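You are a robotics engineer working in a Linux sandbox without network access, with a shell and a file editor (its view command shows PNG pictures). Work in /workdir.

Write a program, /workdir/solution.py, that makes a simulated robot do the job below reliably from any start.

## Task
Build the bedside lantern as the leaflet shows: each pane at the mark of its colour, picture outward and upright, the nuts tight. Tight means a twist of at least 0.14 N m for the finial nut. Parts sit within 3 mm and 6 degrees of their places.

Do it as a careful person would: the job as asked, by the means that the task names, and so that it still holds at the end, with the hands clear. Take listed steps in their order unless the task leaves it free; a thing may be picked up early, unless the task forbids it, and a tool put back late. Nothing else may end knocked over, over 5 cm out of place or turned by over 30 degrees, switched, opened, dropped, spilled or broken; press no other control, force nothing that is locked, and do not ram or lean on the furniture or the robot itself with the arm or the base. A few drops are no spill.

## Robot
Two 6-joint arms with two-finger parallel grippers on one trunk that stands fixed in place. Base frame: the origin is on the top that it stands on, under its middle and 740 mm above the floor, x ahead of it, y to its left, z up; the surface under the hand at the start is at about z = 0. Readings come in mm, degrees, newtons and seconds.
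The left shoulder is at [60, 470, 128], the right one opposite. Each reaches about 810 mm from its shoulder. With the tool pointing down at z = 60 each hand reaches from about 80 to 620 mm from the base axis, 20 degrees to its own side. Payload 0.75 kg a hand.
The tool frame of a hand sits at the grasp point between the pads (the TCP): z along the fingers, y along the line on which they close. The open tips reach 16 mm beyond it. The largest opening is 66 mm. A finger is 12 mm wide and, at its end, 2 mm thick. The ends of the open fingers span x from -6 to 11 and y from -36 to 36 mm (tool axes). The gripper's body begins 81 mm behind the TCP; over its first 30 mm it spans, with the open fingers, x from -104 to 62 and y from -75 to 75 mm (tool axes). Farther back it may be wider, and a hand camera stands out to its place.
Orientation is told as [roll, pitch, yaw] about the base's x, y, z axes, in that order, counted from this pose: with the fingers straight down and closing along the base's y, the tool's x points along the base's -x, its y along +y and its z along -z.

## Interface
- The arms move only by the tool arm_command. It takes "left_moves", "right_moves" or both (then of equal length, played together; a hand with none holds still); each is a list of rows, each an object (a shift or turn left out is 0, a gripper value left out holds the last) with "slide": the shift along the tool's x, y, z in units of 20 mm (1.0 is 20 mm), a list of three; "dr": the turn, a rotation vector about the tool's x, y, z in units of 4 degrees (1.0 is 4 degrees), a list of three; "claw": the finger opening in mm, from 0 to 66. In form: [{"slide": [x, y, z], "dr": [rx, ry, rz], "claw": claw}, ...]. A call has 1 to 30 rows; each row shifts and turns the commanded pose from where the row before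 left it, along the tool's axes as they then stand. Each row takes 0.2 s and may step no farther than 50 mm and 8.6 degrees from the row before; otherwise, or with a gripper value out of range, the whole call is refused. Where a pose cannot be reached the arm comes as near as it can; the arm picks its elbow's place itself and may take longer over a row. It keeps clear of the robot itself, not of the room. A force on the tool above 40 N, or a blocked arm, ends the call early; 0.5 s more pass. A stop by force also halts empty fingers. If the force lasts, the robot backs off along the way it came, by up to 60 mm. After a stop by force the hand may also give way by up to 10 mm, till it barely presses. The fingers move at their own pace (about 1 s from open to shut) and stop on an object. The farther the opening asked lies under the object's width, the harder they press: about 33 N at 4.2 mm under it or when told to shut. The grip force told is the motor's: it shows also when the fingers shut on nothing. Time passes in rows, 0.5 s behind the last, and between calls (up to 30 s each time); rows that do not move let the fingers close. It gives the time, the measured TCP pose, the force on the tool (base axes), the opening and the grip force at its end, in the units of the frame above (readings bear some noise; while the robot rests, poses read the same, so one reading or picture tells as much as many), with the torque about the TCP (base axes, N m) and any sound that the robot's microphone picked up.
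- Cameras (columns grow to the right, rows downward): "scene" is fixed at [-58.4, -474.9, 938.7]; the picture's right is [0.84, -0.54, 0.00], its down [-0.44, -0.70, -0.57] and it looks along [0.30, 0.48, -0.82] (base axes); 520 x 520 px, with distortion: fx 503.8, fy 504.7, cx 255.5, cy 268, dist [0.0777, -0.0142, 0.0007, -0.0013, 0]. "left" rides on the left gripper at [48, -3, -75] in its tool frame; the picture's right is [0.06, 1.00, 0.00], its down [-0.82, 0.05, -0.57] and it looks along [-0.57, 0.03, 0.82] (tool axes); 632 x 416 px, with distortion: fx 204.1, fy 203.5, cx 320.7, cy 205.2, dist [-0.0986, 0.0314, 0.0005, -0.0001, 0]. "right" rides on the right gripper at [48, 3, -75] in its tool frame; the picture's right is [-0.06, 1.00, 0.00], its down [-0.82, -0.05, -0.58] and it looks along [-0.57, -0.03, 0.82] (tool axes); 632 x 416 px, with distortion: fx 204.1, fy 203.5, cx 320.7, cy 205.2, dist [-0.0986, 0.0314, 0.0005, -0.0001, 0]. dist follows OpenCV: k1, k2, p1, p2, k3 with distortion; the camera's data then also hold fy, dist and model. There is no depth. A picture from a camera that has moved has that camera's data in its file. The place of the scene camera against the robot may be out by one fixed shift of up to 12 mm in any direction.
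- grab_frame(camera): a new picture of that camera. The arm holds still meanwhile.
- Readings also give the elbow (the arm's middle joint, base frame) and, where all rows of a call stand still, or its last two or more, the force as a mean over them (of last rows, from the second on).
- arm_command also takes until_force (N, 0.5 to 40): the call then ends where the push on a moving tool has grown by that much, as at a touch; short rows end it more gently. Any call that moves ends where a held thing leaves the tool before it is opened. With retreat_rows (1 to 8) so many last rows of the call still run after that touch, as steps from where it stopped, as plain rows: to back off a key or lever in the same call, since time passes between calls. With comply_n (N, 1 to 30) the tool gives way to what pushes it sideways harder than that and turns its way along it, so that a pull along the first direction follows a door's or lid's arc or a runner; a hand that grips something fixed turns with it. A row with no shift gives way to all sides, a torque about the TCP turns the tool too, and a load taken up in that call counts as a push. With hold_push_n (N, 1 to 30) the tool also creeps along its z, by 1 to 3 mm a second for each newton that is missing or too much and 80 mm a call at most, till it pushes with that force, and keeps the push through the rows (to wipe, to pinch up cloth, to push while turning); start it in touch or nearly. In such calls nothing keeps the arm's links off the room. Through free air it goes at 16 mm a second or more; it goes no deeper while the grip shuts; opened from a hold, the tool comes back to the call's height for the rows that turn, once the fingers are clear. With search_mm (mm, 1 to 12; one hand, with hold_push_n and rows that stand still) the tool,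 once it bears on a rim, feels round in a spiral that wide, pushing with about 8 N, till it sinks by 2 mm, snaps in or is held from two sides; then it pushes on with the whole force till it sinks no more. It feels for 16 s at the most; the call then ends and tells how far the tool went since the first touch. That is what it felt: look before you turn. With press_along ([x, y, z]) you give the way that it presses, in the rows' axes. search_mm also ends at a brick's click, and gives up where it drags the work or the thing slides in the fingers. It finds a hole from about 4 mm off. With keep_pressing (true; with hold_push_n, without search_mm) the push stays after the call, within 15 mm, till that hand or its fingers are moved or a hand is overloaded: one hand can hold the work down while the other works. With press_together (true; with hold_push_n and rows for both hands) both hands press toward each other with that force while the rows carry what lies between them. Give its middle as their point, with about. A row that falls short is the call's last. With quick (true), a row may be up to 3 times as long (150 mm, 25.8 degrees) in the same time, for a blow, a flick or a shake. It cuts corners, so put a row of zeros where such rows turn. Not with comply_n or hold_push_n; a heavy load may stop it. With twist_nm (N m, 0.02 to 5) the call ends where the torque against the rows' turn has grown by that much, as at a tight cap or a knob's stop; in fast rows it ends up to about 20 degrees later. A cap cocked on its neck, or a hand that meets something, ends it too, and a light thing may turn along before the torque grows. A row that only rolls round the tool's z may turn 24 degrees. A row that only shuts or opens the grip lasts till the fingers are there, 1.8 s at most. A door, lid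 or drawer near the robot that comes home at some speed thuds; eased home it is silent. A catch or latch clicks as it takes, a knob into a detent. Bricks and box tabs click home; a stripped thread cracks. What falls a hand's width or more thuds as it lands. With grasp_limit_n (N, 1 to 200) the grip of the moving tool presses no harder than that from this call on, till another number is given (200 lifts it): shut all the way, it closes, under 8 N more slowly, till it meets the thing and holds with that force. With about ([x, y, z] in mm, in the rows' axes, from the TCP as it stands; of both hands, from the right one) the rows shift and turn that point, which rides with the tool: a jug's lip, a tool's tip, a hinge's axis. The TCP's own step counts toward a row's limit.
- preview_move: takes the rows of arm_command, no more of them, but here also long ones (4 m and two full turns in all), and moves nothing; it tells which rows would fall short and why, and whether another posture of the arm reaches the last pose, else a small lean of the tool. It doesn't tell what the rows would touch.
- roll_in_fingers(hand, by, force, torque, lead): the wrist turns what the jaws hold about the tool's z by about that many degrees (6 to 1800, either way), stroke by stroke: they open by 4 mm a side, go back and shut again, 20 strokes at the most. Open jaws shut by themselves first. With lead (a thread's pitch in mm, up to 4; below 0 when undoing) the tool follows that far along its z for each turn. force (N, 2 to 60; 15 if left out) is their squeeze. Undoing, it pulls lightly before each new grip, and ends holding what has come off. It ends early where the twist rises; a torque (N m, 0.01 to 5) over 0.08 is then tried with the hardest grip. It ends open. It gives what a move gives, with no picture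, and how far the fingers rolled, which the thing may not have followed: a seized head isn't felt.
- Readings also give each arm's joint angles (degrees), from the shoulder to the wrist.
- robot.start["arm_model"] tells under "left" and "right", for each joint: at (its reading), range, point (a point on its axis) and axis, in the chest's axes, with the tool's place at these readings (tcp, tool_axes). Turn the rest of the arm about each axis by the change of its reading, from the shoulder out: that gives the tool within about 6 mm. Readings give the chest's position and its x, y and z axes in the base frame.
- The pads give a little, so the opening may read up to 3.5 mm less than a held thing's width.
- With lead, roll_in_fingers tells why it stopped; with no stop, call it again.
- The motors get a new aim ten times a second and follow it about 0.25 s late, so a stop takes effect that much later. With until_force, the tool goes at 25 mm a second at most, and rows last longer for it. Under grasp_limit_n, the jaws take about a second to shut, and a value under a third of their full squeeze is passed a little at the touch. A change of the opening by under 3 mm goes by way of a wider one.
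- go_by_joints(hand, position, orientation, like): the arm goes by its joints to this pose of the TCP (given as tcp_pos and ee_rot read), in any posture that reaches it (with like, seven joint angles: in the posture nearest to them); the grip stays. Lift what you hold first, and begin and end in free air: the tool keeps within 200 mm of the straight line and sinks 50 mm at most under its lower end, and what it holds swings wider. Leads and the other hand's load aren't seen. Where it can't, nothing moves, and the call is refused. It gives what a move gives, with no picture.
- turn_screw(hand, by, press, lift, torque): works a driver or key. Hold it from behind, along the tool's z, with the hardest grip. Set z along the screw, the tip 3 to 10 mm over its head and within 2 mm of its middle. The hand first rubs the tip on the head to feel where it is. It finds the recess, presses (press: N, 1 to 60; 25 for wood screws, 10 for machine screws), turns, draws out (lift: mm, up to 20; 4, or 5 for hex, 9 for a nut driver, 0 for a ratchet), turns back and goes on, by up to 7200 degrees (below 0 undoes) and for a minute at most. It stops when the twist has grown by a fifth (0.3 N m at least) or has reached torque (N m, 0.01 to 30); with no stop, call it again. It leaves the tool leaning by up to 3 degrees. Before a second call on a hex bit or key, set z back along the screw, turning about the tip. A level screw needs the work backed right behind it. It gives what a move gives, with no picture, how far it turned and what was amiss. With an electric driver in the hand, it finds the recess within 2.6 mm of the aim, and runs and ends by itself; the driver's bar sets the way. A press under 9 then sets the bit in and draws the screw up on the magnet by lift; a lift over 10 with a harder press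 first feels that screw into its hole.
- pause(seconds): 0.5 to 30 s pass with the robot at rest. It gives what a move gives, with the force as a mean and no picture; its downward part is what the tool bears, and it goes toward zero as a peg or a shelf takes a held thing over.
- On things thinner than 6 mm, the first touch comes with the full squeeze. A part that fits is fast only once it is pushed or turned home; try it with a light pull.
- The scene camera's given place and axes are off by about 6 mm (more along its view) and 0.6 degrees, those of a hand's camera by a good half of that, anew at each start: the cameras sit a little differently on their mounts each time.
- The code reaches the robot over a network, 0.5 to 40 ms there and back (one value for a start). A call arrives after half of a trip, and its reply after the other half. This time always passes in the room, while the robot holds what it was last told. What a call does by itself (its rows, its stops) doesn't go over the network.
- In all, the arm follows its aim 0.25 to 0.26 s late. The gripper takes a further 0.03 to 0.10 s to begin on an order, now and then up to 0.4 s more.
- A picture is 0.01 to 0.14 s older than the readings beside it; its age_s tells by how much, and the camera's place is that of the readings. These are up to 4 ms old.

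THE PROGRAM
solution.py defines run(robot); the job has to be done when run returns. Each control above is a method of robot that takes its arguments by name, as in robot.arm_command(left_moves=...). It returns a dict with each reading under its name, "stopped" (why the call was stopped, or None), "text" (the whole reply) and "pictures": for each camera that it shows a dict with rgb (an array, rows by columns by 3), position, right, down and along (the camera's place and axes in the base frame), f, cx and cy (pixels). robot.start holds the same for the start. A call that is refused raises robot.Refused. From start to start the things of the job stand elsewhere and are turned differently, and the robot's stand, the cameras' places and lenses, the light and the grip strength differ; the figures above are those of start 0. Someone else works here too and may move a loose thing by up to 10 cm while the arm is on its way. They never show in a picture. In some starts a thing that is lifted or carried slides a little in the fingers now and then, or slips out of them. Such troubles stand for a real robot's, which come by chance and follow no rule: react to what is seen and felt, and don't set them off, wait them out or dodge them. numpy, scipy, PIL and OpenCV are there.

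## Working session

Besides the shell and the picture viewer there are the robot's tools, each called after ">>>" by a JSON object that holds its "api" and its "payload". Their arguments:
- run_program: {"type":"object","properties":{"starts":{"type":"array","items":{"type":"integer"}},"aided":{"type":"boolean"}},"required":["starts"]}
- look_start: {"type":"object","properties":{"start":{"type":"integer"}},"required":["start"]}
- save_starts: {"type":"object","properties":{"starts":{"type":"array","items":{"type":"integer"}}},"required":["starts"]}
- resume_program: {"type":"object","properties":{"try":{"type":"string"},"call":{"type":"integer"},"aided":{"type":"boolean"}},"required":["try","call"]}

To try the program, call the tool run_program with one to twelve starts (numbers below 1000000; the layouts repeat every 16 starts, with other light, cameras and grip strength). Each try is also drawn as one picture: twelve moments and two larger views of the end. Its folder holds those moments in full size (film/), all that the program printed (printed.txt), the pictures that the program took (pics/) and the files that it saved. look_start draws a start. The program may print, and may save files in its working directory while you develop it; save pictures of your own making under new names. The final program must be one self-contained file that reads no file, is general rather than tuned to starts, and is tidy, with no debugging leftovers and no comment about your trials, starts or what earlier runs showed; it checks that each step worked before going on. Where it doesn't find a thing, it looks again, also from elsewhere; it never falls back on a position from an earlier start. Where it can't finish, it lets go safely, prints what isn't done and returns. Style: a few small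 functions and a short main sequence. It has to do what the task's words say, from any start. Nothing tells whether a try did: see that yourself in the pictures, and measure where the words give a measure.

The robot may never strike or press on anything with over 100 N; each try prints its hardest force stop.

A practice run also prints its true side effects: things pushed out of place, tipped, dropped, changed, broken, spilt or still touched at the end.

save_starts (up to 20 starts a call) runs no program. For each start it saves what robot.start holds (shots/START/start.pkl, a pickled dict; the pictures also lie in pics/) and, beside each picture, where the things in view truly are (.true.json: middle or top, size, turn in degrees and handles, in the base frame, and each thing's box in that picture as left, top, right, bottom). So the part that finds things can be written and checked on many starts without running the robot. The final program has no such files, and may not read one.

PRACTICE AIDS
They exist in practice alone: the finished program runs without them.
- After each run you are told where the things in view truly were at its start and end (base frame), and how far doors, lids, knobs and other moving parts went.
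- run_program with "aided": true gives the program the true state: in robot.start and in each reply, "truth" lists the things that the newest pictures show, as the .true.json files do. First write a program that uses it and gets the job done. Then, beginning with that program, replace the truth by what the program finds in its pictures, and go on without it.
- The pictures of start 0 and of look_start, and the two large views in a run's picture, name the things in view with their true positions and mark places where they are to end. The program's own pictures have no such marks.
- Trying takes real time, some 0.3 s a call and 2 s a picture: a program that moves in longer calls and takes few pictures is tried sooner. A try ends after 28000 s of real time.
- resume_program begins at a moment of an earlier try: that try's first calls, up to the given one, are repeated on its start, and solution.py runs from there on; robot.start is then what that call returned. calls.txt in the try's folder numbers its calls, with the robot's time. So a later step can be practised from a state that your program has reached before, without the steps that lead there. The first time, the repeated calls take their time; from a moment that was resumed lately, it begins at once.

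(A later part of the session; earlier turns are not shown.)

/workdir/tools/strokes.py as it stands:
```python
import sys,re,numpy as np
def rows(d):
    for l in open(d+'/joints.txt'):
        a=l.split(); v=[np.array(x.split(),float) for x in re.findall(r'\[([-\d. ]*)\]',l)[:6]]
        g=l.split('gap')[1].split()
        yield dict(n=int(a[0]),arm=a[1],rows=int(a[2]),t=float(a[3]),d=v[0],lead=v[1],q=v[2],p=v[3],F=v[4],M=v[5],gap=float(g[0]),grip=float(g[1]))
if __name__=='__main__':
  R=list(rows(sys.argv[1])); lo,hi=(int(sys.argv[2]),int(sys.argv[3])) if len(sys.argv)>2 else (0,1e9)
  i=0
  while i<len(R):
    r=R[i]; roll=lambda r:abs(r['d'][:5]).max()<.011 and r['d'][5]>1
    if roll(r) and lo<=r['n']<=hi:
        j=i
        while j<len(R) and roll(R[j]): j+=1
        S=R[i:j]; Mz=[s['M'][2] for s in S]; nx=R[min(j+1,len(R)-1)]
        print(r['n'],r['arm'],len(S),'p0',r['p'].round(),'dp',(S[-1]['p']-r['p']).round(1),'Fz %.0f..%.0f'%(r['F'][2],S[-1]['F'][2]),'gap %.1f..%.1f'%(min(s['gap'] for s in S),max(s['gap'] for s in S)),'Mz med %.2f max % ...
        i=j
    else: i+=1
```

```bash
cd /workdir; cat src/c_vision.py src/f_plan.py
```

```text
# ---------------------------------------------------------------- pictures

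def camera_pose(picture):
    result = pose(picture["position"])
    result[:3, :3] = Rotation.from_matrix(np.c_[picture["right"], picture["down"], picture["along"]]).as_matrix()
    return result


class Photo:
    """A picture from a hand's camera, with the arm's reading and the part that its own fingers leave free."""

    def __init__(self, picture, arm):
        self.arm, self.reading, self.gap, self.rgb = arm, arm.reading, arm.gap, picture["rgb"]
        self.angles, self.other_arm = arm.joints.angles, arm.other.body(arm.other.joints.angles, arm.other.gap)
        self.focal = np.array([picture["f"], picture["fy"]])
        self.centre = np.array([picture["cx"], picture["cy"]])
        self.dist = np.array(picture["dist"], float)

    def free(self):
        height, width = self.rgb.shape[:2]
        free = np.pad(np.ones((height - 64, width - 8), np.uint8), ((4, 60), (4, 4)))
        for finger, border in zip(fingers(self.gap), (width, 0)):
            a, b, c, d = self.pixels(moved(inv(self.arm.camera.local), finger))
            outline = np.int32([[b, a, c, c - (0, 14), (border, c[1] - 22), (border, height), (d[0], height), d]])
            cv2.polylines(cv2.fillPoly(free, outline, 0), outline, True, 0, 7)
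        return free

    @functools.lru_cache(4)
    def smoothed(self):
        return cv2.GaussianBlur(np.sqrt(self.rgb.astype(np.float32) + 8) / 5, (0, 0), 0.6)

    @property
    def eye(self):
        return self.arm.tool_at(self.angles) @ self.arm.camera.local

    @contextlib.contextmanager
    def recalled(self):
        """For the while, sets the arm's estimate to where this photo was taken."""
        present = self.arm.reading
        self.arm.follow(self.reading)
        yield
        self.arm.follow(present)

    def pixels(self, points):
        """Where points, given in the camera's axes, lie in the picture."""
        x, y = np.moveaxis(np.clip(points[..., :2] / np.maximum(points[..., 2:], 1e-3), -3, 3), -1, 0)
        k1, k2, p1, p2 = self.dist[:4]
        square = x * x + y * y
        gain = 1 + k1 * square + k2 * square ** 2 + 2 * (p1 * y + p2 * x)
        return np.stack([x * gain + p2 * square, y * gain + p1 * square], -1) * self.focal + self.centre

    def shows(self, points):
        column, row = np.moveaxis(self.pixels(points).round().astype(int), -1, 0)
        height, width = self.free.shape
        return (self.free[row.clip(0, height - 1), column.clip(0, width - 1)] > 0) & (points[..., 2] > 20)

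    def project(self, frame, edges):
        """Pixels and normals of edge samples, their lengths in pixels, and how a step of the frame moves them."""
        points = moved(frame, edges[:, 0])
        pixels = self.pixels(points)
        slope = (self.pixels(points[:, None] + 0.01 * frame[:3, :3].T) - pixels[:, None]) * 100
        along = np.einsum("nk,nkj->nj", edges[:, 1], slope)
        normals = unit(along)[:, ::-1] * (-1, 1)
        across = np.einsum("nkj,nj->nk", slope, normals)
        return pixels, normals, norm(along, axis=1), np.c_[across, np.cross(edges[:, 0], across) * RAD]

    def contrast(self, pixels, normals, reach):
        """Edge strength across each sample, in steps of half a pixel from -reach to reach."""
        offsets = np.arange(-reach - 0.5, reach + 0.6, 0.5)[:, None]
        values = 0
        for side in (-1.2, 0, 1.2):
            where = np.float32((pixels + side * normals[:, ::-1] * (1, -1))[:, None] + offsets * normals[:, None])
            values += cv2.remap(self.smoothed(), where, None, cv2.INTER_CUBIC, borderMode=cv2.BORDER_REPLICATE) / 3
        return norm(values[:, 2:] - values[:, :-2], axis=-1)


def nearest_edges(strength, reach):
    """Offset in pixels and trust of the best edge in each contrast profile."""
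    inner, offsets = strength[:, 1:-1], np.arange(-reach + 0.5, reach, 0.5)
    peaks = (inner >= strength[:, :-2]) & (inner > strength[:, 2:])
    best = (peaks * np.sqrt(inner) * np.exp(-(offsets / reach) ** 2)).argmax(1)
    rows = np.arange(len(best))
    a, b, c = (strength[rows, best + k] for k in range(3))
    trust = peaks[rows, best] * np.clip(b / 0.09 - 0.3, 0, 1)
    return offsets[best] + np.clip(0.25 * (a - c) / np.minimum(a - 2 * b + c, -1e-6), -0.5, 0.5), trust


def coarse_step(views, cov):
    """Random search, within the uncertainty, for the step that lays the edges best on those in the photos."""
    projected = [photo.project(frame, edges[::1 + len(edges) * len(views) // 250]) for photo, frame, edges in views]
    _, _, lengths, slopes = map(np.concatenate, zip(*projected))
    slopes = slopes @ np.linalg.cholesky(cov)
    spread = np.percentile(norm(slopes, axis=1), 70)
    if spread < 0.7:
        return np.zeros(6)
    reach = int(min(4 * spread + 3, 60))
    strength = np.vstack([view[0].contrast(pixels, normals, reach) for view, (pixels, normals, _, _) in zip(views, projected)])
    strength = strength / (strength + 0.12)
    strength = (strength - cv2.blur(strength, (25, 1))) * np.float32(lengths.clip(0, 3) / lengths.clip(0, 3).sum())[:, None]
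    random, best, size = np.random.default_rng(0), np.zeros((1, 6)), 1.2
    while size * spread > 0.25:
        steps = np.vstack([best, best[random.integers(len(best), size=1200)] + size * random.normal(size=(1200, 6))])
        smooth = cv2.GaussianBlur(strength, (25, 1), min(4, 0.5 * size * spread))
        columns = (2 * (steps @ slopes.T + reach) + 0.5).astype(int).clip(0, 4 * reach)
        score = smooth[np.arange(len(slopes)), columns].sum(1) - 0.002 * (steps ** 2).sum(1)
        best, size = steps[np.argsort(-score)[:20]], size * 0.5
    return np.linalg.cholesky(cov) @ best[0]


def fit_edges(photo, frame, edges, cov):
    """The step of the frame that fits the picture, its covariance, and the share of edges that are found."""
    step = coarse_step([(photo, frame, edges)], cov)
    for reach in (3, 2, 2):
        pixels, normals, lengths, slopes = photo.project(nudged(frame, step), edges)
        offsets, trust = nearest_edges(photo.contrast(pixels, normals, reach), reach)
        wanted, lengths = offsets + slopes @ step, lengths.clip(0, 4) / 4
        for scale in (reach / 2, 0.7, 0.5):
            weights = trust * lengths / (1 + ((slopes @ step - wanted) / scale) ** 2) ** 2 / 0.5 ** 2
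            left = inv(inv(cov) + slopes.T @ (slopes * weights[:, None]))
            step = left @ slopes.T @ (weights * wanted)
    return step, left, (trust * lengths)[abs(slopes @ step - wanted) < 0.8].sum() / lengths.sum()


# ---------------------------------------------------------------- the estimate

class Node:
    """A frame that rides on a parent; its small error is six numbers of the filter's state."""

    def __init__(self, scene, parent=None, local=np.eye(4), slack=np.zeros(6), shape=None, name=""):
        self.scene, self.shape, self.name, self.grasp = scene, shape, name, None
        self.columns = slice(len(scene.cov), len(scene.cov) + 6)
        scene.cov = np.pad(scene.cov, (0, 6))
        scene.nodes.append(self)
        self.put(parent, local, slack)

    def put(self, parent, local, slack, depth=0):
        """Moves the frame to a new parent, on which it is guided for `depth` upward."""
        self.parent, self.local, self.depth = parent, local, depth
        self.scene.cov[self.columns] = self.scene.cov[:, self.columns] = 0
        self.loosen(slack)

    def loosen(self, slack):
        self.scene.cov[self.columns, self.columns] += spread(slack)

    def correct(self, step):
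        self.local = nudged(self.local, step)

    @property
    def world(self):
        return self.local if self.parent is None else self.parent.world @ self.local

    def own_twists(self):
        return adjoint(self.world)

    def twists(self):
        """How each number of the state moves this frame."""
        twists = np.zeros((6, len(self.scene.cov))) if self.parent is None else self.parent.twists()
        twists[:, self.columns] = self.own_twists()
        return twists


class Joints(Node):
    """The joints of an arm, whose true angles lie off the readings by constant amounts."""
    angles = offsets = np.zeros(6)

    def correct(self, step):
        self.offsets = self.offsets + step

    @property
    def world(self):
        return joint_frames(self.parent.world, self.angles + self.offsets)[-1]

    def own_twists(self):
        frames = joint_frames(self.parent.world, self.angles + self.offsets)
        return np.array([adjoint(frame)[:, 3:] @ axis for frame, (_, axis) in zip(frames, LINKS)]).T


class Scene:
    """All frames, and the covariance of their errors."""

    def __init__(self):
        self.cov, self.nodes = np.zeros((0, 0)), []
        self.fixtures = [(TABLE, pose()), (MAST, pose())]
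        self.table, self.board = Node(self), pose()

    def floor(self, point, margin=0):
        """The height of the board or the table under a point."""
        return BOARD_TOP * bool(np.all(abs(moved(inv(self.board), point)[:2]) < BOARD_SIZE / 2 + margin))

    @property
    def things(self):
        return [node for node in self.nodes if node.shape is not None]

    def clearance(self, body, ignored=()):
        """The distance between some placed shapes and all else but the arms."""
        return gap_among(body, [(thing.shape, thing.world) for thing in self.things if thing not in ignored] + self.fixtures)

    def visible_edges(self, photo, thing, frame):
        """The edges that the photo would show of a thing at this pose, with those of all parts mounted on it."""
        eye, seen = photo.eye, []
        parts = [part for part in self.things if thing in (part, part.parent)]
        placed = [(part.shape, frame @ inv(thing.world) @ part.world) for part in parts]
        for shape, place in placed:
            edges = shape.edges(moved(inv(place), eye[:3, 3]))
            seen.append(np.stack([moved(place, edges[:, 0]), edges[:, 1] @ place[:3, :3].T], 1))
        edges = np.vstack(seen)
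        edges = edges[photo.shows(moved(inv(eye), edges[:, 0]))]
        placed += [(other.shape, other.world) for other in self.things if other not in parts]
        for shape, place in placed + photo.other_arm:
            edges = edges[~shape.hides(moved(inv(place), edges[:, 0]), moved(inv(place), eye[:3, 3]))]
        return np.stack([moved(inv(frame), edges[:, 0]), edges[:, 1] @ frame[:3, :3]], 1)

    def relation(self, camera, thing):
        """How the state moves a thing against a camera, and the covariance of that."""
        effect = inv(adjoint(thing.world)) @ (thing.twists() - camera.twists())
        return effect, effect @ self.cov @ effect.T + spread([0.12, 0.12, 0.12, 0.06, 0.06, 0.06])

    def update(self, camera, thing, step, left):
        """Takes in that the thing, seen from the camera, lies this step away, with this covariance left."""
        effect, cov = self.relation(camera, thing)
        gain = self.cov @ effect.T @ inv(cov)
        self.cov = self.cov - gain @ (cov - left) @ gain.T
        self.cov = (self.cov + self.cov.T) / 2
        for node in self.nodes:
            node.correct(gain[node.columns] @ step)

    def hint(self, photo, thing, frame, slack):
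        """Takes in a rough sighting of the thing."""
        camera, weights = photo.arm.camera, 1 / np.square(slack)
        with photo.recalled():
            left = inv(inv(self.relation(camera, thing)[1]) + np.diag(weights))
            self.update(camera, thing, left @ (weights * unpose(inv(thing.world) @ frame)), left)

    def measure(self, photo, thing, edges=None, needed=0.4):
        """Fits a thing to a photo and, if enough of its edges are found, updates all. None if it is not in view."""
        camera = photo.arm.camera
        edges = self.visible_edges(photo, thing, thing.world) if edges is None else edges
        if len(edges) < 12:
            return None
        step, left, found = fit_edges(photo, inv(camera.world) @ thing.world, edges, self.relation(camera, thing)[1])
        if found >= needed:
            self.update(camera, thing, step, left)
        return found


# ---------------------------------------------------------------- planning how to carry a part

PAD, HOVER, REGRIP = np.array([3, 0, 11]), 35, 90


class Grasp:
    """A way to hold a part: the tool's pose in the part's frame, and the width between the fingers."""

    def __init__(self, point, yaw, lean, width, cost=0, pad=PAD, roll=0):
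        self.tool = pointing(point, yaw, lean) @ pose(turn=roll * Z) @ pose(-pad)
        self.width, self.opening, self.cost = width, width + 16, abs(lean) + cost


def leans(*angles):
    return [sign * angle for angle in angles for sign in (1, -1)]


GRASPS = {
    POST: [Grasp((0, 0, 85), 0, lean, 22) for lean in (0, *leans(10, 20, 30, 40), 50)],
    PANE: [Grasp((0, aside, 85), yaw, lean, 3, abs(aside))
           for yaw in (90, 270) for lean in (0, *leans(10, 20, 30, 40)) for aside in (0, 15, -15)],
    FRAME: [Grasp((54.5, 0, 3), yaw, lean, 41) for yaw in (90, 270) for lean in (0, *leans(10, 20, 30))],
    NUT: [Grasp((0, 0, 9), 0, 0, 19.5, pad=9.5 * Z),
          *(Grasp((0, 0, 8.5), 0, lean, 19.5, pad=PAD + 2 * Z) for lean in leans(20, 40, 70, 90, 116, 140))],
    CANDLE: [Grasp((0, 0, 18), 0, 0, 38), *(Grasp((0, 0, 21), 0, lean, 38) for lean in leans(20, 40, 50, 70, 115)),
             *(Grasp((0, 0, 14), 0, lean, 38) for lean in leans(80, 90)),
             *(Grasp((0, 0, 6), 0, lean, 38, 40, PAD + 3 * Z) for lean in leans(90)),
             *(Grasp((0, 0, 19), 0, 90, 38, 60, PAD + 13 * Z, roll) for roll in leans(90))],
    ROOF: [Grasp((0, 0, 35), yaw, lean, 12) for yaw in range(0, 90, 15) for lean in (0, *leans(15, 30))],
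}
SYMMETRY = {POST: 4, PANE: 1, FRAME: 4, NUT: 24, CANDLE: 24, ROOF: 4}


class Place:
    """A pose on a parent where a part can rest. For `depth` above it the part is guided."""

    def __init__(self, parent, local, depth=0, plumb=False):
        self.parent, self.local, self.depth, self.plumb = parent, local, depth, plumb

    def above(self, height, aside=0):
        return self.parent.world @ shifted(self.local, height * Z + aside)

    def offset(self, thing):
        return moved(inv(self.parent.world), thing.world[:3, 3]) - self.local[:3, 3]

    def has(self, thing):
        return np.all(abs(self.offset(thing) + 2 * Z) < (3, 3, 4.5)) and tilt(inv(self.above(0)) @ thing.world) < (3 if thing.shape.radius > 40 else 8)

    def turned(self, angle):
        return Place(self.parent, self.local @ pose(turn=angle * Z), self.depth, self.plumb)


def strain(arm, tool):
    """How awkward a pose is for the arm; infinite if it is out of reach."""
    angles = arm.solve(tool)
    room = np.minimum(angles - LOWEST, HIGHEST - angles)
    return np.inf if room.min() < 0 else np.clip((20, 20, 30, 100, 15, 80) - room, 0, None) @ (1, 1, 1.2, 0.3, 1, 0.2)


def height_over_pads(shape, place, tool):
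    return moved(place, shape.points)[:, 2].max() - moved(tool, PAD)[2]


def easiest_hold(thing, arm, grasp, place):
    """The least effort of holding the thing at a place, and the place turned as the part's symmetry allows for that."""
    options, best = [], (np.inf, place)
    for angle in range(0, 360, 360 // SYMMETRY[thing.shape]) if not (place.plumb and grasp.cost) else ():
        turned = place.turned(angle)
        low = turned.above(0) @ grasp.tool
        effort = strain(arm, low)
        if effort < np.inf:
            top = shifted(low, (max(place.depth, height_over_pads(thing.shape, turned.above(0), low)) + HOVER) * Z)
            unwound = 0.6 * (arm.solve(top)[5] - LOWEST[5]) if place.plumb and thing.shape is NUT else 0
            options.append((effort + strain(arm, top) + unwound, turned, low, top))
    for effort, turned, low, top in sorted(options, key=first):
        if effort >= best[0]:
            break
        tips, *body = arm.body(arm.solve(low), grasp.opening)
        body += arm.body(arm.solve(top), grasp.opening) + arm.body(arm.solve(between(low, top, 0.5)), grasp.opening)[1:]
        if ((leeway := thing.scene.clearance([tips], [thing])) > -3 and (room := thing.scene.clearance(body, [thing])) > -1
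                and gap_among(body, arm.other.body(arm.other.solve(arm.other.home), 66)) > 48):
            best = min(best, (effort + np.clip((1 - leeway, 18 - room, 5 - room), 0, None) @ (40, 6, 60), turned), key=first)
    return best


def plan(arms, thing, seat, stops, failed):
    """Arm, grasp, start and end of the first leg of the easiest way to the seat, by way of two stops at most."""
    hold = functools.lru_cache(None)(functools.partial(easiest_hold, thing))
    start, ends = Place(thing.parent, thing.local, thing.depth), [(0, seat)]
    ways = list(itertools.product(arms, GRASPS[thing.shape]))

    def onward(way):
        best = (np.inf, None)
        for rest, end in ends:
            if rest < best[0]:
                best = min(best, (rest + hold(*way, end)[0], end), key=first)
        return best[0] + way[1].cost + 30 * failed.count(way), best[1]

    legs = [(np.inf,)]
    for stage in range(3):
        for way in ways:
            if hold(*way, start)[0] < np.inf:
                effort, end = onward(way)
                legs.append((effort + hold(*way, start)[0] + REGRIP * stage, way, end))
        if stage == 2 or min(legs, key=first)[0] < REGRIP * (stage + 1.3):
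            break
        rests = [(rest, way) for way in ways if (rest := onward(way)[0]) < np.inf]
        ends = sorted(((min(rest + hold(*way, stop)[0] for rest, way in rests), stop) for stop in stops if rests), key=first)
    if min(legs, key=first)[0] == np.inf:
        raise Failure(f"no arm can bring the {thing.name} to its place")
    _, way, end = min(legs, key=first)
    return (*way, hold(*way, start)[1], hold(*way, end)[1], end is seat)


def free_spots(thing):
    """Places on the board and the table where the thing can be set down for a new grip."""
    scene, room, spots = thing.scene, thing.shape.radius + 12, []
    others = [(other.shape, inv(other.world)) for other in scene.things if other is not thing]
    others += [(shape, inv(place)) for shape, place in scene.fixtures if shape not in (TABLE, BOARD)]
    for column, row in itertools.product(range(3, 12), range(-9, 10)) if thing.shape is not PANE else ():
        point = np.array([40 * column, 40 * row, 25])
        if (scene.floor(point, room) == scene.floor(point, -room)
                and all(shape.distances(moved(frame, point)) > room for shape, frame in others)):
            ground = pose((*point[:2], scene.floor(point) + 1))
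            fallen = FALLEN.get(thing.shape, [])[::3] if tilt(thing.world) > 60 and column % 2 and row % 2 else []
            spots += [Place(scene.table, ground @ attitude) for attitude in (pose(), *fallen)]
    return spots
```

```bash
cd /workdir; cat devtools.py; cat tools/lg.sh; cat /tmp/ent.py; cat /tmp/dips.py
```

```text
import sys,pickle,json,time,glob,traceback
sys.path[:0]=['/workdir','/workdir/tools']
import main as M
from main import *
np.set_printoptions(suppress=True,linewidth=200,precision=2)
def draw(photo,things,sc=2,flip=True):
    s=photo.arm.scene; im=cv2.resize((255*(photo.rgb/255.)**.7).astype(np.uint8)[...,::-1],None,fx=sc,fy=sc,interpolation=cv2.INTER_CUBIC); eye=photo.eye
    for t in things:
        E=s.visible_edges(photo,t,t.world)
        for u in photo.pixels(moved(inv(eye)@t.world,E[:,0])): cv2.circle(im,tuple(np.int32(((u+.5)*sc-.5)*16)),10,(0,255,0),-1,cv2.LINE_AA,4)
    return im[::-1,::-1].copy() if flip else im
class Fake:
    def __init__(s,i): s.start=pickle.load(open(f'/workdir/shots/{i}/start.pkl','rb'))
def sd(scene,a,b):
    e=inv(adjoint(a.world))@(a.twists()-b.twists()); return np.sqrt(np.diag(e@scene.cov@e.T))
TRUTH={}; RECORD=[None]; VARIANTS=[]
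class Rec:
    """counts calls, so that a state can be saved for resume_program"""
    def __init__(s,robot,n=0): s.__dict__['r']=robot; s.__dict__['n']=[n]
    def __getattr__(s,k):
        if k in('start','Refused'): return getattr(s.r,k)
        def call(**kw):
            s.n[0]+=1; r=getattr(s.r,k)(**kw)
            if RECORD[0]: pickle.dump((k,kw,{a:b if a!='pictures' else {c:{e:f for e,f in d.items() if e!='rgb'} for c,d in b.items()} for a,b in r.items() if a not in('truth','text')}),RECORD[0]); RECORD[0].flush()
            if k=='grab_frame' and r.get('truth'): TRUTH['now']=r['truth']
            if k=='go_by_joints': log(s.n[0],'  go_by_joints',kw['hand'],r['stopped'],'clock',r['clock'])
            return r
        return call
SHAPES={v:k for k,v in vars(M).items() if isinstance(v,Shape)}
def shape_named(n): return getattr(M,n) if isinstance(n,str) else jaws(n)
def save(name,robot,state):
    import copyreg
    copyreg.pickle(Rec,lambda o:(int,()))
    copyreg.pickle(Shape,lambda o:(shape_named,(SHAPES.get(o,66),)))
    for a in state['arms']: a.reply={k:v for k,v in a.reply.items() if k!='pictures'}
    pickle.dump(dict(state,n=robot.n[0]),open(name+'.pkl','wb')); log('saved',name,'at call',robot.n[0])
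def load(path,robot=None):
    st=pickle.load(open(path,'rb'))
    for a in st['arms']: a.robot=robot
    if robot: robot.n[0]=st['n']
    return st
LOG=[None]
def log(*a):
    if LOG[0] is None: LOG[0]=open('log.txt','w')
    print(*a,file=LOG[0],flush=True)
def f1(v,n=1): return '['+' '.join(f'{x:.{n}f}' for x in v)+']'
def true_of(t):
    c=moved(t.world,t.shape.middle); T=[x for x in TRUTH.get('now',()) if x['name'].endswith(t.name.split()[-1])]
    if not T: return ''
    x=min(T,key=lambda x:norm(x['centre']-c)); return f"true{f1(x['centre'],0)}y{x.get('yaw')}t{x.get('tilt')} d{f1(x['centre']-c,0)}"
def hook(robot,st,pictures=True):
    look0,carry0,plan0,play0,inspect0,site0,bring0=M.look,M.move_along,M.plan,M.Arm.play,M.inspect,M.work_site,M.bring
    def look(photo,things=None):
        sc=photo.arm.scene; before={t:inv(photo.eye)@t.world for t in sc.things}; r=look0(photo,things)
        log(robot.n[0],' look',photo.arm.name[0],*[f"{t.name.replace(' pane','')}:{v:.2f}/{norm(unpose(inv(before[t])@inv(photo.eye)@t.world)[:3]):.1f}" for t,v in r.items()])
        if pictures and 'parts' in st: cv2.imwrite(f'o{robot.n[0]:04d}{photo.arm.name[0]}.jpg',draw(photo,list(r)),[cv2.IMWRITE_JPEG_QUALITY,80])
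        return r
    def carry(arm,thing,place,h):
        r=carry0(arm,thing,place,h); log(robot.n[0],'  along',round(h,1),'at',f1(place.offset(thing)),f1(unpose(inv(place.above(0))@thing.world)[3:]),'F',f1(arm.force,0),'gap',arm.gap,arm.reply['stopped'] or ''); return r
    def plan(arms,t,*a,**k):
        t0=time.process_time(); r=plan0(arms,t,*a,**k); lean=round(tilt(r[1].tool@pose(turn=180*Y)))*np.sign(r[1].tool[2,0])
        log(robot.n[0],'PLAN',t.name,f1(t.world[:3,3],0),r[0].name,'lean',lean,'effort',[round(easiest_hold(t,r[0],r[1],p)[0]) for p in r[2:4]],'to',f1(r[3].above(0)[:3,3],0),'last' if r[4] else 'STOP',round(time.process_time()-t0,1),'s'); return r
    def inspect(arms,t):
        r=inspect0(arms,t); log(robot.n[0],'INSPECT',t.name,r,f1(t.world[:3,3]),'tilt',round(tilt(t.world)),true_of(t)); return r
    def site(arms,b):
        r=site0(arms,b); log('SITE',f1(r),'from',f1(unpose(b.world))); return r
    def bring(arms,base,t,*a,**k):
        r=bring0(arms,base,t,*a,**k); st['done']=st.get('done',0)+1; log(robot.n[0],'DONE',t.name,'t',arms[0].reply['clock'],'cpu',round(time.process_time()),'base',f1(unpose(base.world))); save('s%02d'%st['done'],robot,st); return r
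    J=open('joints.txt','w')
    def play(arm,path,*a,**k):
        a0,q0=arm.aim,arm.joints.angles; r=play0(arm,path,*a,**k)
        print(robot.n[0],arm.name[0],len(path),f"{arm.reply['clock']:.1f}",'d',f1(arm.aim-a0,2),'lead',f1(arm.aim-arm.joints.angles,2),'q',f1(arm.joints.angles,0),'p',f1(arm.tool.world[:3,3]),'F',f1(arm.force,0),'M',f1(arm.reply[arm.name+'_moment'],2),'gap',arm.gap,arm.reply[arm.name+'_grip_force'],*[l for l in arm.reply['text'].split('\n') if not l.startswith(('left_','right_','clock','chest','left joints','right joints','stops so far'))],file=J,flush=True)
        if not r: log(robot.n[0],'STOPPED',arm.name,arm.reply['stopped'])
        return r
    M.look,M.move_along,M.plan,M.Arm.play,M.inspect,M.work_site,M.bring=look,carry,plan,play,inspect,site,bring
    for n in ('take_hold','set_down','release','watch','check_hold','tighten','slide_base','back_off','new_stroke'):
        def wrap(f,n=n):
            def g(arm,*a,**k):
                try: r=f(arm,*a,**k)
                except Failure as e: log(robot.n[0],'MISHAP in',n,e); raise
                t=a[0]; log(robot.n[0],n.upper(),arm.name[0],'t',arm.reply['clock'],'gap',arm.gap,f1(arm.tool.world[:3,3]),*(['ecc',f1(moved(inv(arm.tool.world)@t.world,(0,0,12))),'lean',f1((inv(arm.tool.world)@t.world)[:2,2]/RAD),'rod',f1(t.world[:2,3]),'yaw %.1f'%unpose(t.parent.world)[5]] if n=='new_stroke' else []),*((f1(unpose(t.local@t.grasp.tool if t.parent is arm.tool else t.local)),true_of(t)) if isinstance(t,Node) else ())); return r
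            return g
        setattr(M,n,wrap(getattr(M,n)))
    insert0,steer0,wiggle0=M.insert,M.Arm.steer,M.Arm.wiggle
    def insert(arm,t,place,aside):
        log(robot.n[0],'INSERT',t.name,arm.name[0],'aside',f1(aside)); r=insert0(arm,t,place,aside)
        log(robot.n[0],'INSERTED' if r else 'NOTIN',t.name,'depth',place.depth,'at',f1(place.offset(t)),f1(unpose(inv(place.above(0))@t.world)[3:]),true_of(t)); return r
    def steer(arm,local,target,*a):
        n=robot.n[0]; steer0(arm,local,target,*a); log(robot.n[0],'  steer',robot.n[0]-n,'moves, left',f1(unpose(inv(target)@arm.tool.world@local)))
    def wiggle(arm):
        wiggle0(arm); log(robot.n[0],'  WIGGLE F',f1(arm.force,0))
    M.insert,M.Arm.steer,M.Arm.wiggle=insert,steer,wiggle
    track0,thread0,tighten0=M.track,M.on_thread,M.tighten
    def track(photo,base):
        b=base.world; m0=M.Scene.measure; got=[]
        M.Scene.measure=lambda *a,**k:got.append(m0(*a,**k)) or got[-1]
        r=track0(photo,base); M.Scene.measure=m0
        log(robot.n[0],' track',photo.arm.name[0],'%.2f'%(got[0] or 0),f1(unpose(inv(b)@base.world)),'tilt %.1f'%tilt(base.world))
        if pictures and (not r or sys._getframe(1).f_code.co_name!='<listcomp>' and sys._getframe(1).f_code.co_name!='observe'): cv2.imwrite(f't{robot.n[0]:04d}{photo.arm.name[0]}.jpg',draw(photo,[base]),[cv2.IMWRITE_JPEG_QUALITY,80])
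        return r
    def on_thread(arm,seat,touch):
        r=thread0(arm,seat,touch); log(robot.n[0],'THREAD',r,'rise %.1f'%((arm.tool.world-arm.tool_at(touch))[:3,3]@seat.parent.world[:3,2]),'F',f1(arm.force,0)); return r
    def tighten(arm,nut,seat):
        log(robot.n[0],'VARIANT',round(arm.squeeze),0); return tighten0(arm,nut,seat)
    M.track,M.on_thread,M.tighten=track,on_thread,tighten
    stock0=M.take_stock
    def take_stock(arms):
        st['arms']=arms; r=stock0(arms); st['base'],st['parts']=r; log(robot.n[0],'STOCK',*[t.name+f1(t.world[:3,3],0) for t in arms[0].scene.things]); save('s00',robot,st); return r
    M.take_stock=take_stock
@contextlib.contextmanager
def guard(robot,st):
    try: yield
    except Exception as e:
        tb=e.__traceback__; loc={}
        while tb:
            loc.update({k:v for k,v in tb.tb_frame.f_locals.items() if isinstance(v,(np.ndarray,Node,Arm,Grasp,Place,float))}); tb=tb.tb_next
        log(traceback.format_exc()); print('CRASH',repr(e)); save('crash',robot,dict(st,loc=loc))
def explain(a,way,claw=66):
    sc=a.scene; held=a.held
    for p,q_ in zip(way,way[1:]):
      for q in np.linspace(p,q_,6):
        body=a.body(q,claw); body+=[(t.shape,body[0][1]@t.local) for t in held]
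        obs=[(t.shape,t.world,t.name) for t in sc.things if t not in held]+[(*f,SHAPES[f[0]]) for i,f in enumerate(sc.fixtures)]+[(*b,'other') for b in a.other.body(a.other.joints.angles,a.other.gap)]
        g=sorted((round(gap_between(*b,*o[:2])),i,o[2]) for o in obs for i,b in enumerate(body))
        print(f1(body[0][1][:3,3],0),f1(q,0),g[:3])
def full(robot):
    RECORD[0]=open('replies.pkl','wb'); pickle.dump(robot.start,RECORD[0]); open('main_copy.txt','w').write(open('/workdir/main.py').read())
    robot=Rec(robot); st={}; hook(robot,st)
    with guard(robot,st): M.run(robot)
    log('END',robot.n[0],'cpu',round(time.process_time()))
#!/bin/bash
# lg.sh run from to [grep -v pattern]
awk -v a=$2 -v b=$3 '$1>=a && $1<=b' /workdir/runs/$1/log.txt | grep -v "${4:-zzzz}" | sed 's/post:[0-9./]* \?//g; s/candle:[0-9./]* \?//; s/ gap [0-9.]* $//; s/  */ /g; s/-0\.0/0/g' | cut -c1-160
import glob,re,sys,numpy as np
np.set_printoptions(suppress=True,precision=1,linewidth=200)
S=[]
for d in sorted(glob.glob('runs/043_start*')):
    cur=None
    for l in open(d+'/log.txt'):
        v=[np.array(x.split(),float) for x in re.findall(r'\[([-\d. ]*)\]',l)]
        if 'PLAN' in l and 'pane' in l: to=v[-1]
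        if 'DONE' in l: base=v[-1]
        if ' INSERT ' in l and 'pane' in l: cur=[]; att=abs(v[0]).max()>0
        elif cur is not None and ' along ' in l: cur.append(np.r_[v[0],v[1]])
        elif cur is not None and ('INSERTED' in l or 'NOTIN' in l):
            if 'depth 116' in l:
                C=np.array(cur); a=np.radians(base[5]); r=to[:2]-base[:2]; r=np.array([r[0]*np.cos(a)+r[1]*np.sin(a),-r[0]*np.sin(a)+r[1]*np.cos(a)])
                k=int(abs(r[1])>abs(r[0])); i=np.argmax(C[:,2]<116.3)
                if i>0 and C[i,2]<116.3:
                    t=min((C[i-1,2]-115.5)/(C[i-1,2]-C[i,2]),1); e=C[i-1]+t*(C[i]-C[i-1]); S.append((v[0][2]<5,att,e[k],e[1-k],e[5],e[3]))
            cur=None
S=np.array(S,float); print(len(S),'first-try',S[S[:,1]==0,0].mean(),'retry',S[S[:,1]==1,0].mean(),(S[:,1]==1).sum())
for name,c,E in (('across',2,(0,.3,.6,1,1.5,9)),('along',3,(0,.3,.6,1,1.5,9)),('yaw',4,(0,.15,.3,.5,9)),('swing',5,(0,.2,.4,.8,9))):
    print(name,*[f"<{b}:{int(S[m,0].sum())}/{m.sum()}" for a,b in zip(E,E[1:]) for m in [(abs(S[:,c])>=a)&(abs(S[:,c])<b)]])
m=(abs(S[:,2])<.7)&(abs(S[:,3])<.7); print('both small',S[m,0].sum(),m.sum())
import sys,glob,pickle,re; sys.path[:0]=['/workdir','/workdir/tools']
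from strokes import *
np.set_printoptions(suppress=True,linewidth=200,precision=2)
def recs(d):
    f=open(d+'/replies.pkl','rb'); out=[None]; pickle.load(f)
    while True:
        try: out.append(pickle.load(f))
        except EOFError: return out
if __name__=='__main__':
  d=sys.argv[1]; R=recs(d); J={r['n']:r for r in rows(d)}
  for n in range(int(sys.argv[2]),int(sys.argv[3])):
    k,kw,r=R[n]
    if n in J: j=J[n]; h='left' if j['arm']=='l' else 'right'; print(n,j['rows'],r['clock'],'d',j['d'],'q',r[h+'_joint angles'],r[h+'_tcp_pos'],r[h+'_ee_rot'])
    else: print(n,k,kw,{a:b for a,b in r.items() if a!='pictures'} if 0 else '', [np.round(p['position'],1) for p in r.get('pictures',{}).values()])
```

```bash
cd /workdir; for d in runs/043_*; do echo $d; grep -c . $d/log.txt; tail -1 $d/calls.txt; cat $d/printed.txt | cut -c1-120 | head -20; done
```

```text
runs/043_start103
1924
2485 2383.2 s arm_command
Trying again: the base is not where it was.
Trying again: the nut is not between the fingers.
The lantern is built.
runs/043_start106
1519
2142 2044.2 s arm_command
Trying again: the roof is not seated.
Stopped: the roof is not to be found. Not done: roof.
runs/043_start107
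2011
2739 2621.5 s arm_command
Trying again: the base is not where it was.
Trying again: the base is not where it was.
Trying again: the nut does not go in.
Trying again: the nut is not between the fingers.
The lantern is built.
runs/043_start108
1461
1960 1961.8 s arm_command
Trying again: the nut is not where it was.
The lantern is built.
runs/043_start110
1378
2115 2030.1 s arm_command
Trying again: the roof is not seated.
Stopped: the roof is not to be found. Not done: roof.
runs/043_start111
1423
1914 1888.7 s arm_command
Trying again: the right arm was stopped on its way.
The lantern is built.
runs/043_start96
1249
1711 1693.8 s arm_command
The lantern is built.
runs/043_start97
1695
2446 2743.3 s arm_command
Trying again: the nut is not where it was.
Trying again: the nut is not between the fingers.
Trying again: the hand does not get down to the nut.
Trying again: the nut does not come free.
Trying again: the nut does not come free.
Trying again: the left arm finds no clear way.
Trying again: the left arm finds no clear way.
Trying again: the left arm finds no clear way.
Trying again: the left arm finds no clear way.
Trying again: the left arm finds no clear way.
Trying again: the roof is not between the fingers.
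The lantern is built.
```

```bash
cd /workdir; export OMP_NUM_THREADS=1; python3 /tmp/ent.py; grep -n "INSERT\|NOTIN" runs/043_start103/log.txt | grep pane | cut -c1-150 | head -50
```

```text
60 first-try 0.717948717948718 retry 0.5714285714285714 21
across <0.3:17/19 <0.6:4/5 <1:11/13 <1.5:5/10 <9:3/13
along <0.3:6/8 <0.6:9/10 <1:8/12 <1.5:9/11 <9:8/19
yaw <0.15:27/38 <0.3:8/15 <0.5:5/7 <9:0/0
swing <0.2:15/22 <0.4:15/24 <0.8:9/12 <9:1/2
both small 11.0 12
391:448 INSERT yellow pane l aside [0.0 0.0 0.0]
419:472 NOTIN yellow pane depth 116 at [-0.5 -4.2 112.8] [-1.8 -0.2 -0.1] true[159 -9 202]y103.0t3 d[-4 -1 0]
421:474 INSERT yellow pane l aside [0.5 0.6 0.0]
449:506 NOTIN yellow pane depth 116 at [-1.3 -6.1 112.5] [-2.3 0.5 -0.1] true[159 -11 201]y103.0t4 d[-4 -2 -0]
451:508 INSERT yellow pane l aside [0.8 0.9 0.0]
479:536 NOTIN yellow pane depth 116 at [0.3 -3.1 112.4] [-2.5 0.1 0.1] true[161 -11 202]y104.0t3 d[-4 -2 -0]
481:538 INSERT yellow pane l aside [0.3 1.3 0.0]
530:585 INSERTED yellow pane depth 116 at [1.3 0.2 -0.1] [1.3 -0.6 0.2] true[159 -10 89]y105.0t0 d[-5 -1 0]
551:610 INSERT yellow pane r aside [0.0 0.0 0.0]
599:652 INSERTED yellow pane depth 116 at [-0.0 -0.1 0.2] [-0.6 -0.7 -0.3] true[228 -47 89]y15.0t1 d[-2 -0 -1]
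619:676 INSERT green pane l aside [0.0 0.0 0.0]
666:721 INSERTED green pane depth 116 at [0.8 0.9 0.7] [1.6 0.1 -0.1] true[267 18 88]y104.0t0 d[-3 -1 -2]
685:741 INSERT red pane l aside [0.0 0.0 0.0]
712:772 INSERT red pane l aside [0.0 0.0 0.0]
738:803 NOTIN red pane depth 16 at [4.5 -3.4 9.4] [-0.2 0.5 0.0] true[343 303 75]y-90.0t2 d[-6 0 -2]
741:806 INSERT red pane l aside [-0.6 0.6 0.0]
767:834 NOTIN red pane depth 16 at [3.0 1.9 11.0] [-1.1 -0.5 0.0] true[343 306 78]y-90.0t1 d[-5 -1 -1]
770:837 INSERT red pane l aside [-0.9 -0.3 0.0]
796:871 NOTIN red pane depth 16 at [5.0 -1.6 9.7] [-0.2 0.3 0.2] true[343 303 78]y-89.0t1 d[-6 -1 1]
799:874 INSERT red pane l aside [-0.9 0.7 0.0]
825:899 NOTIN red pane depth 16 at [7.3 7.8 12.3] [-3.8 1.7 0.1] true[343 306 78]y-90.0t0 d[-7 -4 -2]
828:902 INSERT red pane l aside [-1.7 -0.5 0.0]
849:933 NOTIN red pane depth 16 at [0.9 -1.7 13.1] [-2.0 -0.9 0.6] true[340 300 78]y-89.0t1 d[-7 -3 -3]
851:935 INSERT red pane l aside [-0.4 -0.1 0.0]
872:965 NOTIN red pane depth 16 at [0.6 -3.0 11.0] [-0.1 -0.4 -0.1] true[340 302 78]y-90.0t1 d[-6 -1 -1]
875:968 INSERT red pane l aside [-1.4 2.0 0.0]
896:988 NOTIN red pane depth 16 at [0.4 -1.9 12.1] [-0.7 -1.1 1.1] true[341 303 78]y-88.0t0 d[-5 -1 -2]
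899:991 INSERT red pane l aside [-1.8 -0.3 0.0]
920:1022 NOTIN red pane depth 16 at [-1.3 0.9 4.5] [-2.8 -1.7 0.6] true[339 302 78]y-89.0t0 d[-6 -2 6]
923:1025 INSERT red pane l aside [1.8 0.4 0.0]
950:1061 NOTIN red pane depth 16 at [1.4 -3.5 5.2] [0.3 -1.3 0.7] true[342 303 78]y-89.0t0 d[-5 -0 5]
953:1064 INSERT red pane l aside [-2.4 1.5 0.0]
973:1094 NOTIN red pane depth 16 at [6.7 5.5 2.6] [-3.7 -1.1 0.8] true[345 304 78]y-89.0t1 d[-8 -4 8]
978:1100 INSERT red pane l aside [0.0 0.0 0.0]
1026:1146 INSERTED red pane depth 116 at [0.1 -0.7 0.6] [-0.4 0.4 -0.2] true[158 -24 88]y-70.0t1 d[-2 -1 -1]
1058:1181 INSERT red pane r aside [0.0 0.0 0.0]
1107:1228 INSERTED red pane depth 116 at [-0.3 2.0 0.2] [-0.2 -0.9 -0.2] true[158 -22 88]y-70.0t1 d[-3 -2 -1]
1126:1248 INSERT blue pane l aside [0.0 0.0 0.0]
1153:1279 NOTIN blue pane depth 116 at [0.5 -2.5 99.7] [-2.2 -2.2 0.0] true[190 44 186]y-160.0t4 d[-5 1 -2]
1156:1282 INSERT blue pane l aside [-0.5 0.6 0.0]
1183:1313 NOTIN blue pane depth 116 at [1.2 -4.9 119.4] [-0.9 1.6 0.3] true[189 48 204]y-159.0t3 d[-6 2 -4]
1185:1315 INSERT blue pane l aside [-0.8 0.9 0.0]
1210:1338 NOTIN blue pane depth 116 at [-4.9 2.5 112.2] [9.3 -1.7 1.1] true[192 52 197]y-158.0t11 d[-6 1 -3]
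1213:1341 INSERT blue pane l aside [0.4 0.1 0.0]
1239:1363 NOTIN blue pane depth 116 at [2.3 -3.7 118.1] [-0.3 0.8 -0.2] true[191 47 204]y-160.0t2 d[-6 0 -2]
1242:1366 INSERT blue pane l aside [-1.1 0.4 0.0]
1267:1390 NOTIN blue pane depth 116 at [-2.9 -1.8 113.9] [5.5 -0.0 0.6] true[192 48 200]y-159.0t7 d[-5 0 -2]
1270:1393 INSERT blue pane l aside [1.1 0.3 0.0]
1296:1413 NOTIN blue pane depth 116 at [2.1 -2.1 118.2] [-0.3 -0.5 -0.3] true[191 47 204]y-160.0t3 d[-6 0 -2]
1299:1416 INSERT blue pane l aside [-0.7 2.2 0.0]
```

```bash
cd /workdir; export OMP_NUM_THREADS=1; tools/lg.sh 043_start103 440 520 ; python3 /tmp/dips.py runs/043_start103 448 470
```

```text
440 steer 0 moves, left [0 0.0 0.2 0.4 -0.4 0.1]
441 TAKE_HOLD l t 466.8 gap 2.0 [230.3 187.5 106.0] [0.5 0.0 -1.0 0.0 0.4 0.0] true[225 170 67]y-90.0t0 d[-6 -1 -1]
443 along 30.0 at [1.1 -2.6 29.3] [0.4 0.6 0] F [1 -0 -4]
444 along 51.0 at [1.1 -2.4 51.2] [0.4 0.6 -0.1] F [0 -0 -4]
446 look l yellow:1.00/2.4
446 look r yellow:0.70/0.9
446 CHECK_HOLD l t 470.0 gap 2.0 [230.5 186.4 156.7] [-0.3 0.3 -0.5 -1.2 1.1 0.1] true[225 168 118]y-90.0t1 d[-5 -2 -1]
448 WATCH r t 481.6 gap 66.0 [42.2 -128.3 260.7] [34.0 2.3 90.9 -122.0 -122.0 13.2] true[225 168 118]y-90.0t1 d[60 175 -123]
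448 INSERT yellow pane l aside [0.0 0.0 0.0]
450 track l 0.88 [0.1 0.2 0.1 0.0 0 -0.1] tilt 0.2
450 track r 0.86 [0 0 0 -0.1 0.1 0] tilt 0.2
450 look l 
450 look r yellow:0.88/0.9 
452 look l yellow:1.00/0.2
452 look r yellow:0.86/0.4
452 CHECK_HOLD l t 476.5 gap 2.0 [167.6 -22.5 278.1] [0.7 0.2 -0.3 -1.1 0.9 0.2] true[160 -8 239]y103.0t2 d[-4 -1 -0]
457 track l 0.90 [0 -0.2 0.1 0 -0.1 0] tilt 0.3
457 track r 0.86 [0.0 0.1 0.0 0 0.0 0] tilt 0.2
457 look l 
457 look r yellow:0.79/0.3 
459 steer 2 moves, left [-0.1 0.4 -3.8 0.4 -0.1 0.0]
460 along 119 at [0.1 -2.6 121.6] [-1.3 -0.1 0.1] F [1 -2 3]
462 steer 2 moves, left [0.1 -0.2 -1.3 0 -0.1 -0.2]
463 along 114.5 at [-0.2 -0.6 115.7] [-0.3 0 -0.2] F [-2 9 -2]
464 along 110 at [-0.2 -1.3 115.8] [-0.2 0 -0.2] F [-2 11 3]
465 along 110 at [-0.2 -3.1 115.4] [-0.5 -0.1 -0.3] F [-1 8 9]
466 along 110 at [-0.3 -3.1 115.7] [-0.3 -0.1 -0.3] F [-1 12 11]
467 WIGGLE F [-0 4 18]
468 along 110 at [-1.4 -2.5 114.4] [0.0 0.1 -0.1] F [-3 15 13]
470 track l 0.88 [-0.3 -0.1 0.2 0.2 -0.1 0.1] tilt 0.2
470 track r 0.87 [0.1 -0.1 0.0 0.1 0.0 0.0] tilt 0.2
470 look l 
470 look r yellow:0.52/0.2 
472 look l yellow:0.97/0.9
472 look r yellow:0.73/2.7
472 CHECK_HOLD l t 496.8 gap 2.0 [166.3 -23.2 241.6] [1.0 0.4 0.2 -1.4 -0.7 0.1] true[159 -9 202]y103.0t3 d[-4 -1 0]
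472 NOTIN yellow pane depth 116 at [-0.5 -4.2 112.8] [-1.8 -0.2 -0.1] true[159 -9 202]y103.0t3 d[-4 -1 0]
474 along 143.8 at [-0.7 -5.8 142.8] [-2.3 -0.1 -0.4] F [-2 11 -7]
474 INSERT yellow pane l aside [0.5 0.6 0.0]
476 track l 0.84 [0.0 0.2 0 -0.1 0 0.1] tilt 0.3
476 track r 0.87 [-0.1 -0.2 -0.1 -0.1 0.1 0] tilt 0.2
476 look l 
476 look r yellow:0.78/0.2 
478 look l yellow:0.93/0.1
478 look r yellow:0.79/0.7
478 CHECK_HOLD l t 500.4 gap 2.0 [165.8 -24.3 272.1] [1.3 0.4 -0.7 -1.3 -1.3 0.1] true[159 -11 233]y103.0t4 d[-4 -2 0]
483 track l 0.90 [0.2 -0.3 0.0 0 0 0.2] tilt 0.2
483 track r 0.87 [-0.1 0.1 0 0 0.0 -0.1] tilt 0.2
483 look l 
483 look r yellow:0.76/0.3 
489 steer 6 moves, left [-0.7 2.3 -3.1 0.7 0.3 0.0]
490 along 119 at [0.0 3.3 121.6] [-0.3 0.3 0.0] F [0 1 0]
496 steer 6 moves, left [0.3 0.1 -4.3 0.5 -0.1 0]
497 along 114.5 at [-0.6 1.8 117.4] [0 0.2 -0.1] F [-0 3 -1]
498 along 110 at [-1.2 0.8 115.9] [0.1 0.4 -0.1] F [-2 9 2]
499 along 110 at [-1.0 0.4 115.9] [0.1 0.3 -0.1] F [-2 4 11]
500 WIGGLE F [0 3 7]
501 along 110 at [-1.2 -1.8 113.5] [0.2 0.4 -0.1] F [-2 9 9]
502 along 110 at [-1.2 -1.9 113.5] [0.2 0.4 0.0] F [-0 -2 19]
504 track l 0.85 [-0.1 0.1 0 0.0 0 0] tilt 0.2
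504 track r 0.88 [0 0 -0.1 0.0 0.1 0.0] tilt 0.2
504 look l 
504 look r yellow:0.48/0.2 
506 look l yellow:0.94/0.1
506 look r yellow:0.67/3.5
506 CHECK_HOLD l t 521.9 gap 2.0 [166.9 -24.5 240.5] [1.7 0.5 -0.5 -1.2 -3.7 0.1] true[159 -11 201]y103.0t4 d[-4 -2 -0]
506 NOTIN yellow pane depth 116 at [-1.3 -6.1 112.5] [-2.3 0.5 -0.1] true[159 -11 201]y103.0t4 d[-4 -2 -0]
508 along 142.9 at [-1.5 -8.5 142.4] [-2.8 0.6 -0.3] F [-2 11 -7]
508 INSERT yellow pane l aside [0.8 0.9 0.0]
510 track l 0.88 [0 -0.1 -0.1 -0.1 0.0 0] tilt 0.2
510 track r 0.88 [0.2 0.1 0 0.0 0.1 0.0] tilt 0.2
510 look l 
510 look r yellow:0.72/0.3 
512 look l yellow:0.97/0.4
512 look r yellow:0.78/1.4
512 CHECK_HOLD l t 525.5 gap 2.0 [166.9 -26.4 270.7] [2.2 0.3 -1.3 -1.4 -5.0 0.1] true[159 -13 231]y103.0t5 d[-5 -2 -1]
517 track l 0.85 [-0.3 -0.1 0.0 0.1 0 0.1] tilt 0.2
517 track r 0.89 [0.2 0.0 0 0 0.1 0] tilt 0.1
517 look l 
517 look r yellow:0.78/0.2 
448 20 481.6 d [ 63.64  21.03   7.54 -62.23 -34.16  97.77] q [121.8, -17.5, 0.0, 121.2, -63.0, 73.4, 96.9] [50.4, -131.2, 262.9] [0.4, -60.7, 42.9]
449 grab_frame {'camera': 'left'}  [array([151.2,  35.8, 336.5])]
450 grab_frame {'camera': 'right'}  [array([ -16. , -189.7,  257.3])]
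451 grab_frame {'camera': 'left'}  [array([151.2,  35.8, 336.5])]
452 grab_frame {'camera': 'right'}  [array([ -16. , -189.8,  257.3])]
453 3 483.8 d [-0.07 -6.59 12.    0.53 -7.62  0.15] q [77.9, 21.1, 0.0, 55.7, -0.5, 92.0, -1.1] [165.4, -13.2, 258.8] [0.7, -11.2, -79.0]
454 3 484.9 d [-0.1   2.32 -1.13  0.04 -0.43 -0.31] q [78.0, 21.9, 0.0, 55.4, -0.5, 91.5, -1.0] [165.4, -17.3, 254.4] [0.7, -11.2, -78.9]
455 2 485.8 d [ 0.03  0.88  0.69 -0.01 -0.01  0.05] q [78.0, 22.5, 0.0, 55.8, -0.5, 91.1, -1.0] [166.2, -19.2, 247.2] [0.6, -10.7, -78.9]
456 grab_frame {'camera': 'left'}  [array([150.3,  40.3, 310.6])]
457 grab_frame {'camera': 'right'}  [array([ -15.9, -190. ,  257.1])]
458 1 486.8 d [-0.   -0.    0.01  0.09  0.66  0.19] q [78.1, 22.9, 0.0, 55.8, -0.7, 92.1, -0.9] [165.3, -16.7, 243.1] [0.9, -9.3, -79.0]
459 1 487.6 d [-0.    0.   -0.04 -0.04 -0.99  0.02] q [78.1, 22.9, 0.0, 55.8, -0.7, 91.4, -0.9] [165.6, -18.9, 243.1] [0.9, -9.9, -79.0]
460 1 488.3 d [ 0.    0.25 -0.    0.   -0.   -0.  ] q [78.1, 22.9, 0.0, 55.8, -0.7, 90.8, -0.9] [166.2, -21.2, 243.6] [0.9, -10.5, -79.0]
461 1 489.1 d [-0.   -0.01  0.03 -0.03  0.85  0.05] q [78.1, 23.0, 0.0, 55.8, -0.7, 91.6, -0.9] [165.7, -18.5, 242.0] [0.9, -9.6, -79.0]
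462 1 489.8 d [-0.    0.01 -0.01 -0.06 -0.57  0.02] q [78.1, 23.0, 0.0, 55.8, -0.7, 91.3, -1.2] [165.8, -19.6, 242.2] [0.9, -9.9, -79.2]
463 1 490.7 d [ 0.    0.66 -0.   -0.   -0.   -0.  ] q [78.1, 23.6, 0.0, 55.8, -0.6, 91.2, -1.2] [166.0, -20.9, 237.5] [0.8, -9.5, -79.2]
464 1 491.5 d [ 0.    0.65 -0.   -0.    0.   -0.  ] q [78.1, 23.9, 0.0, 55.3, -0.6, 91.5, -1.2] [166.1, -21.7, 237.5] [0.8, -9.4, -79.2]
465 1 492.2 d [ 0.    0.65 -0.    0.    0.   -0.  ] q [78.1, 23.9, 0.0, 55.3, -0.7, 91.2, -1.2] [166.3, -23.0, 237.2] [0.9, -9.7, -79.3]
466 1 492.9 d [ 0.    0.61 -0.   -0.   -0.   -0.  ] q [78.1, 24.2, 0.0, 54.8, -0.7, 91.5, -1.2] [166.2, -23.4, 237.5] [0.9, -9.5, -79.3]
467 13 496.1 d [ 0. -0.  0. -0. -0. -0.] q [78.1, 24.4, 0.0, 54.8, -0.5, 91.7, -0.8] [165.4, -23.2, 236.1] [0.6, -9.1, -78.9]
468 1 496.8 d [ 0.   0.5 -0.  -0.  -0.  -0. ] q [78.2, 24.4, 0.0, 54.8, -0.6, 91.7, -1.0] [165.5, -23.4, 236.1] [0.7, -9.2, -79.1]
469 grab_frame {'camera': 'left'}  [array([150.1,  34.7, 301.1])]
```

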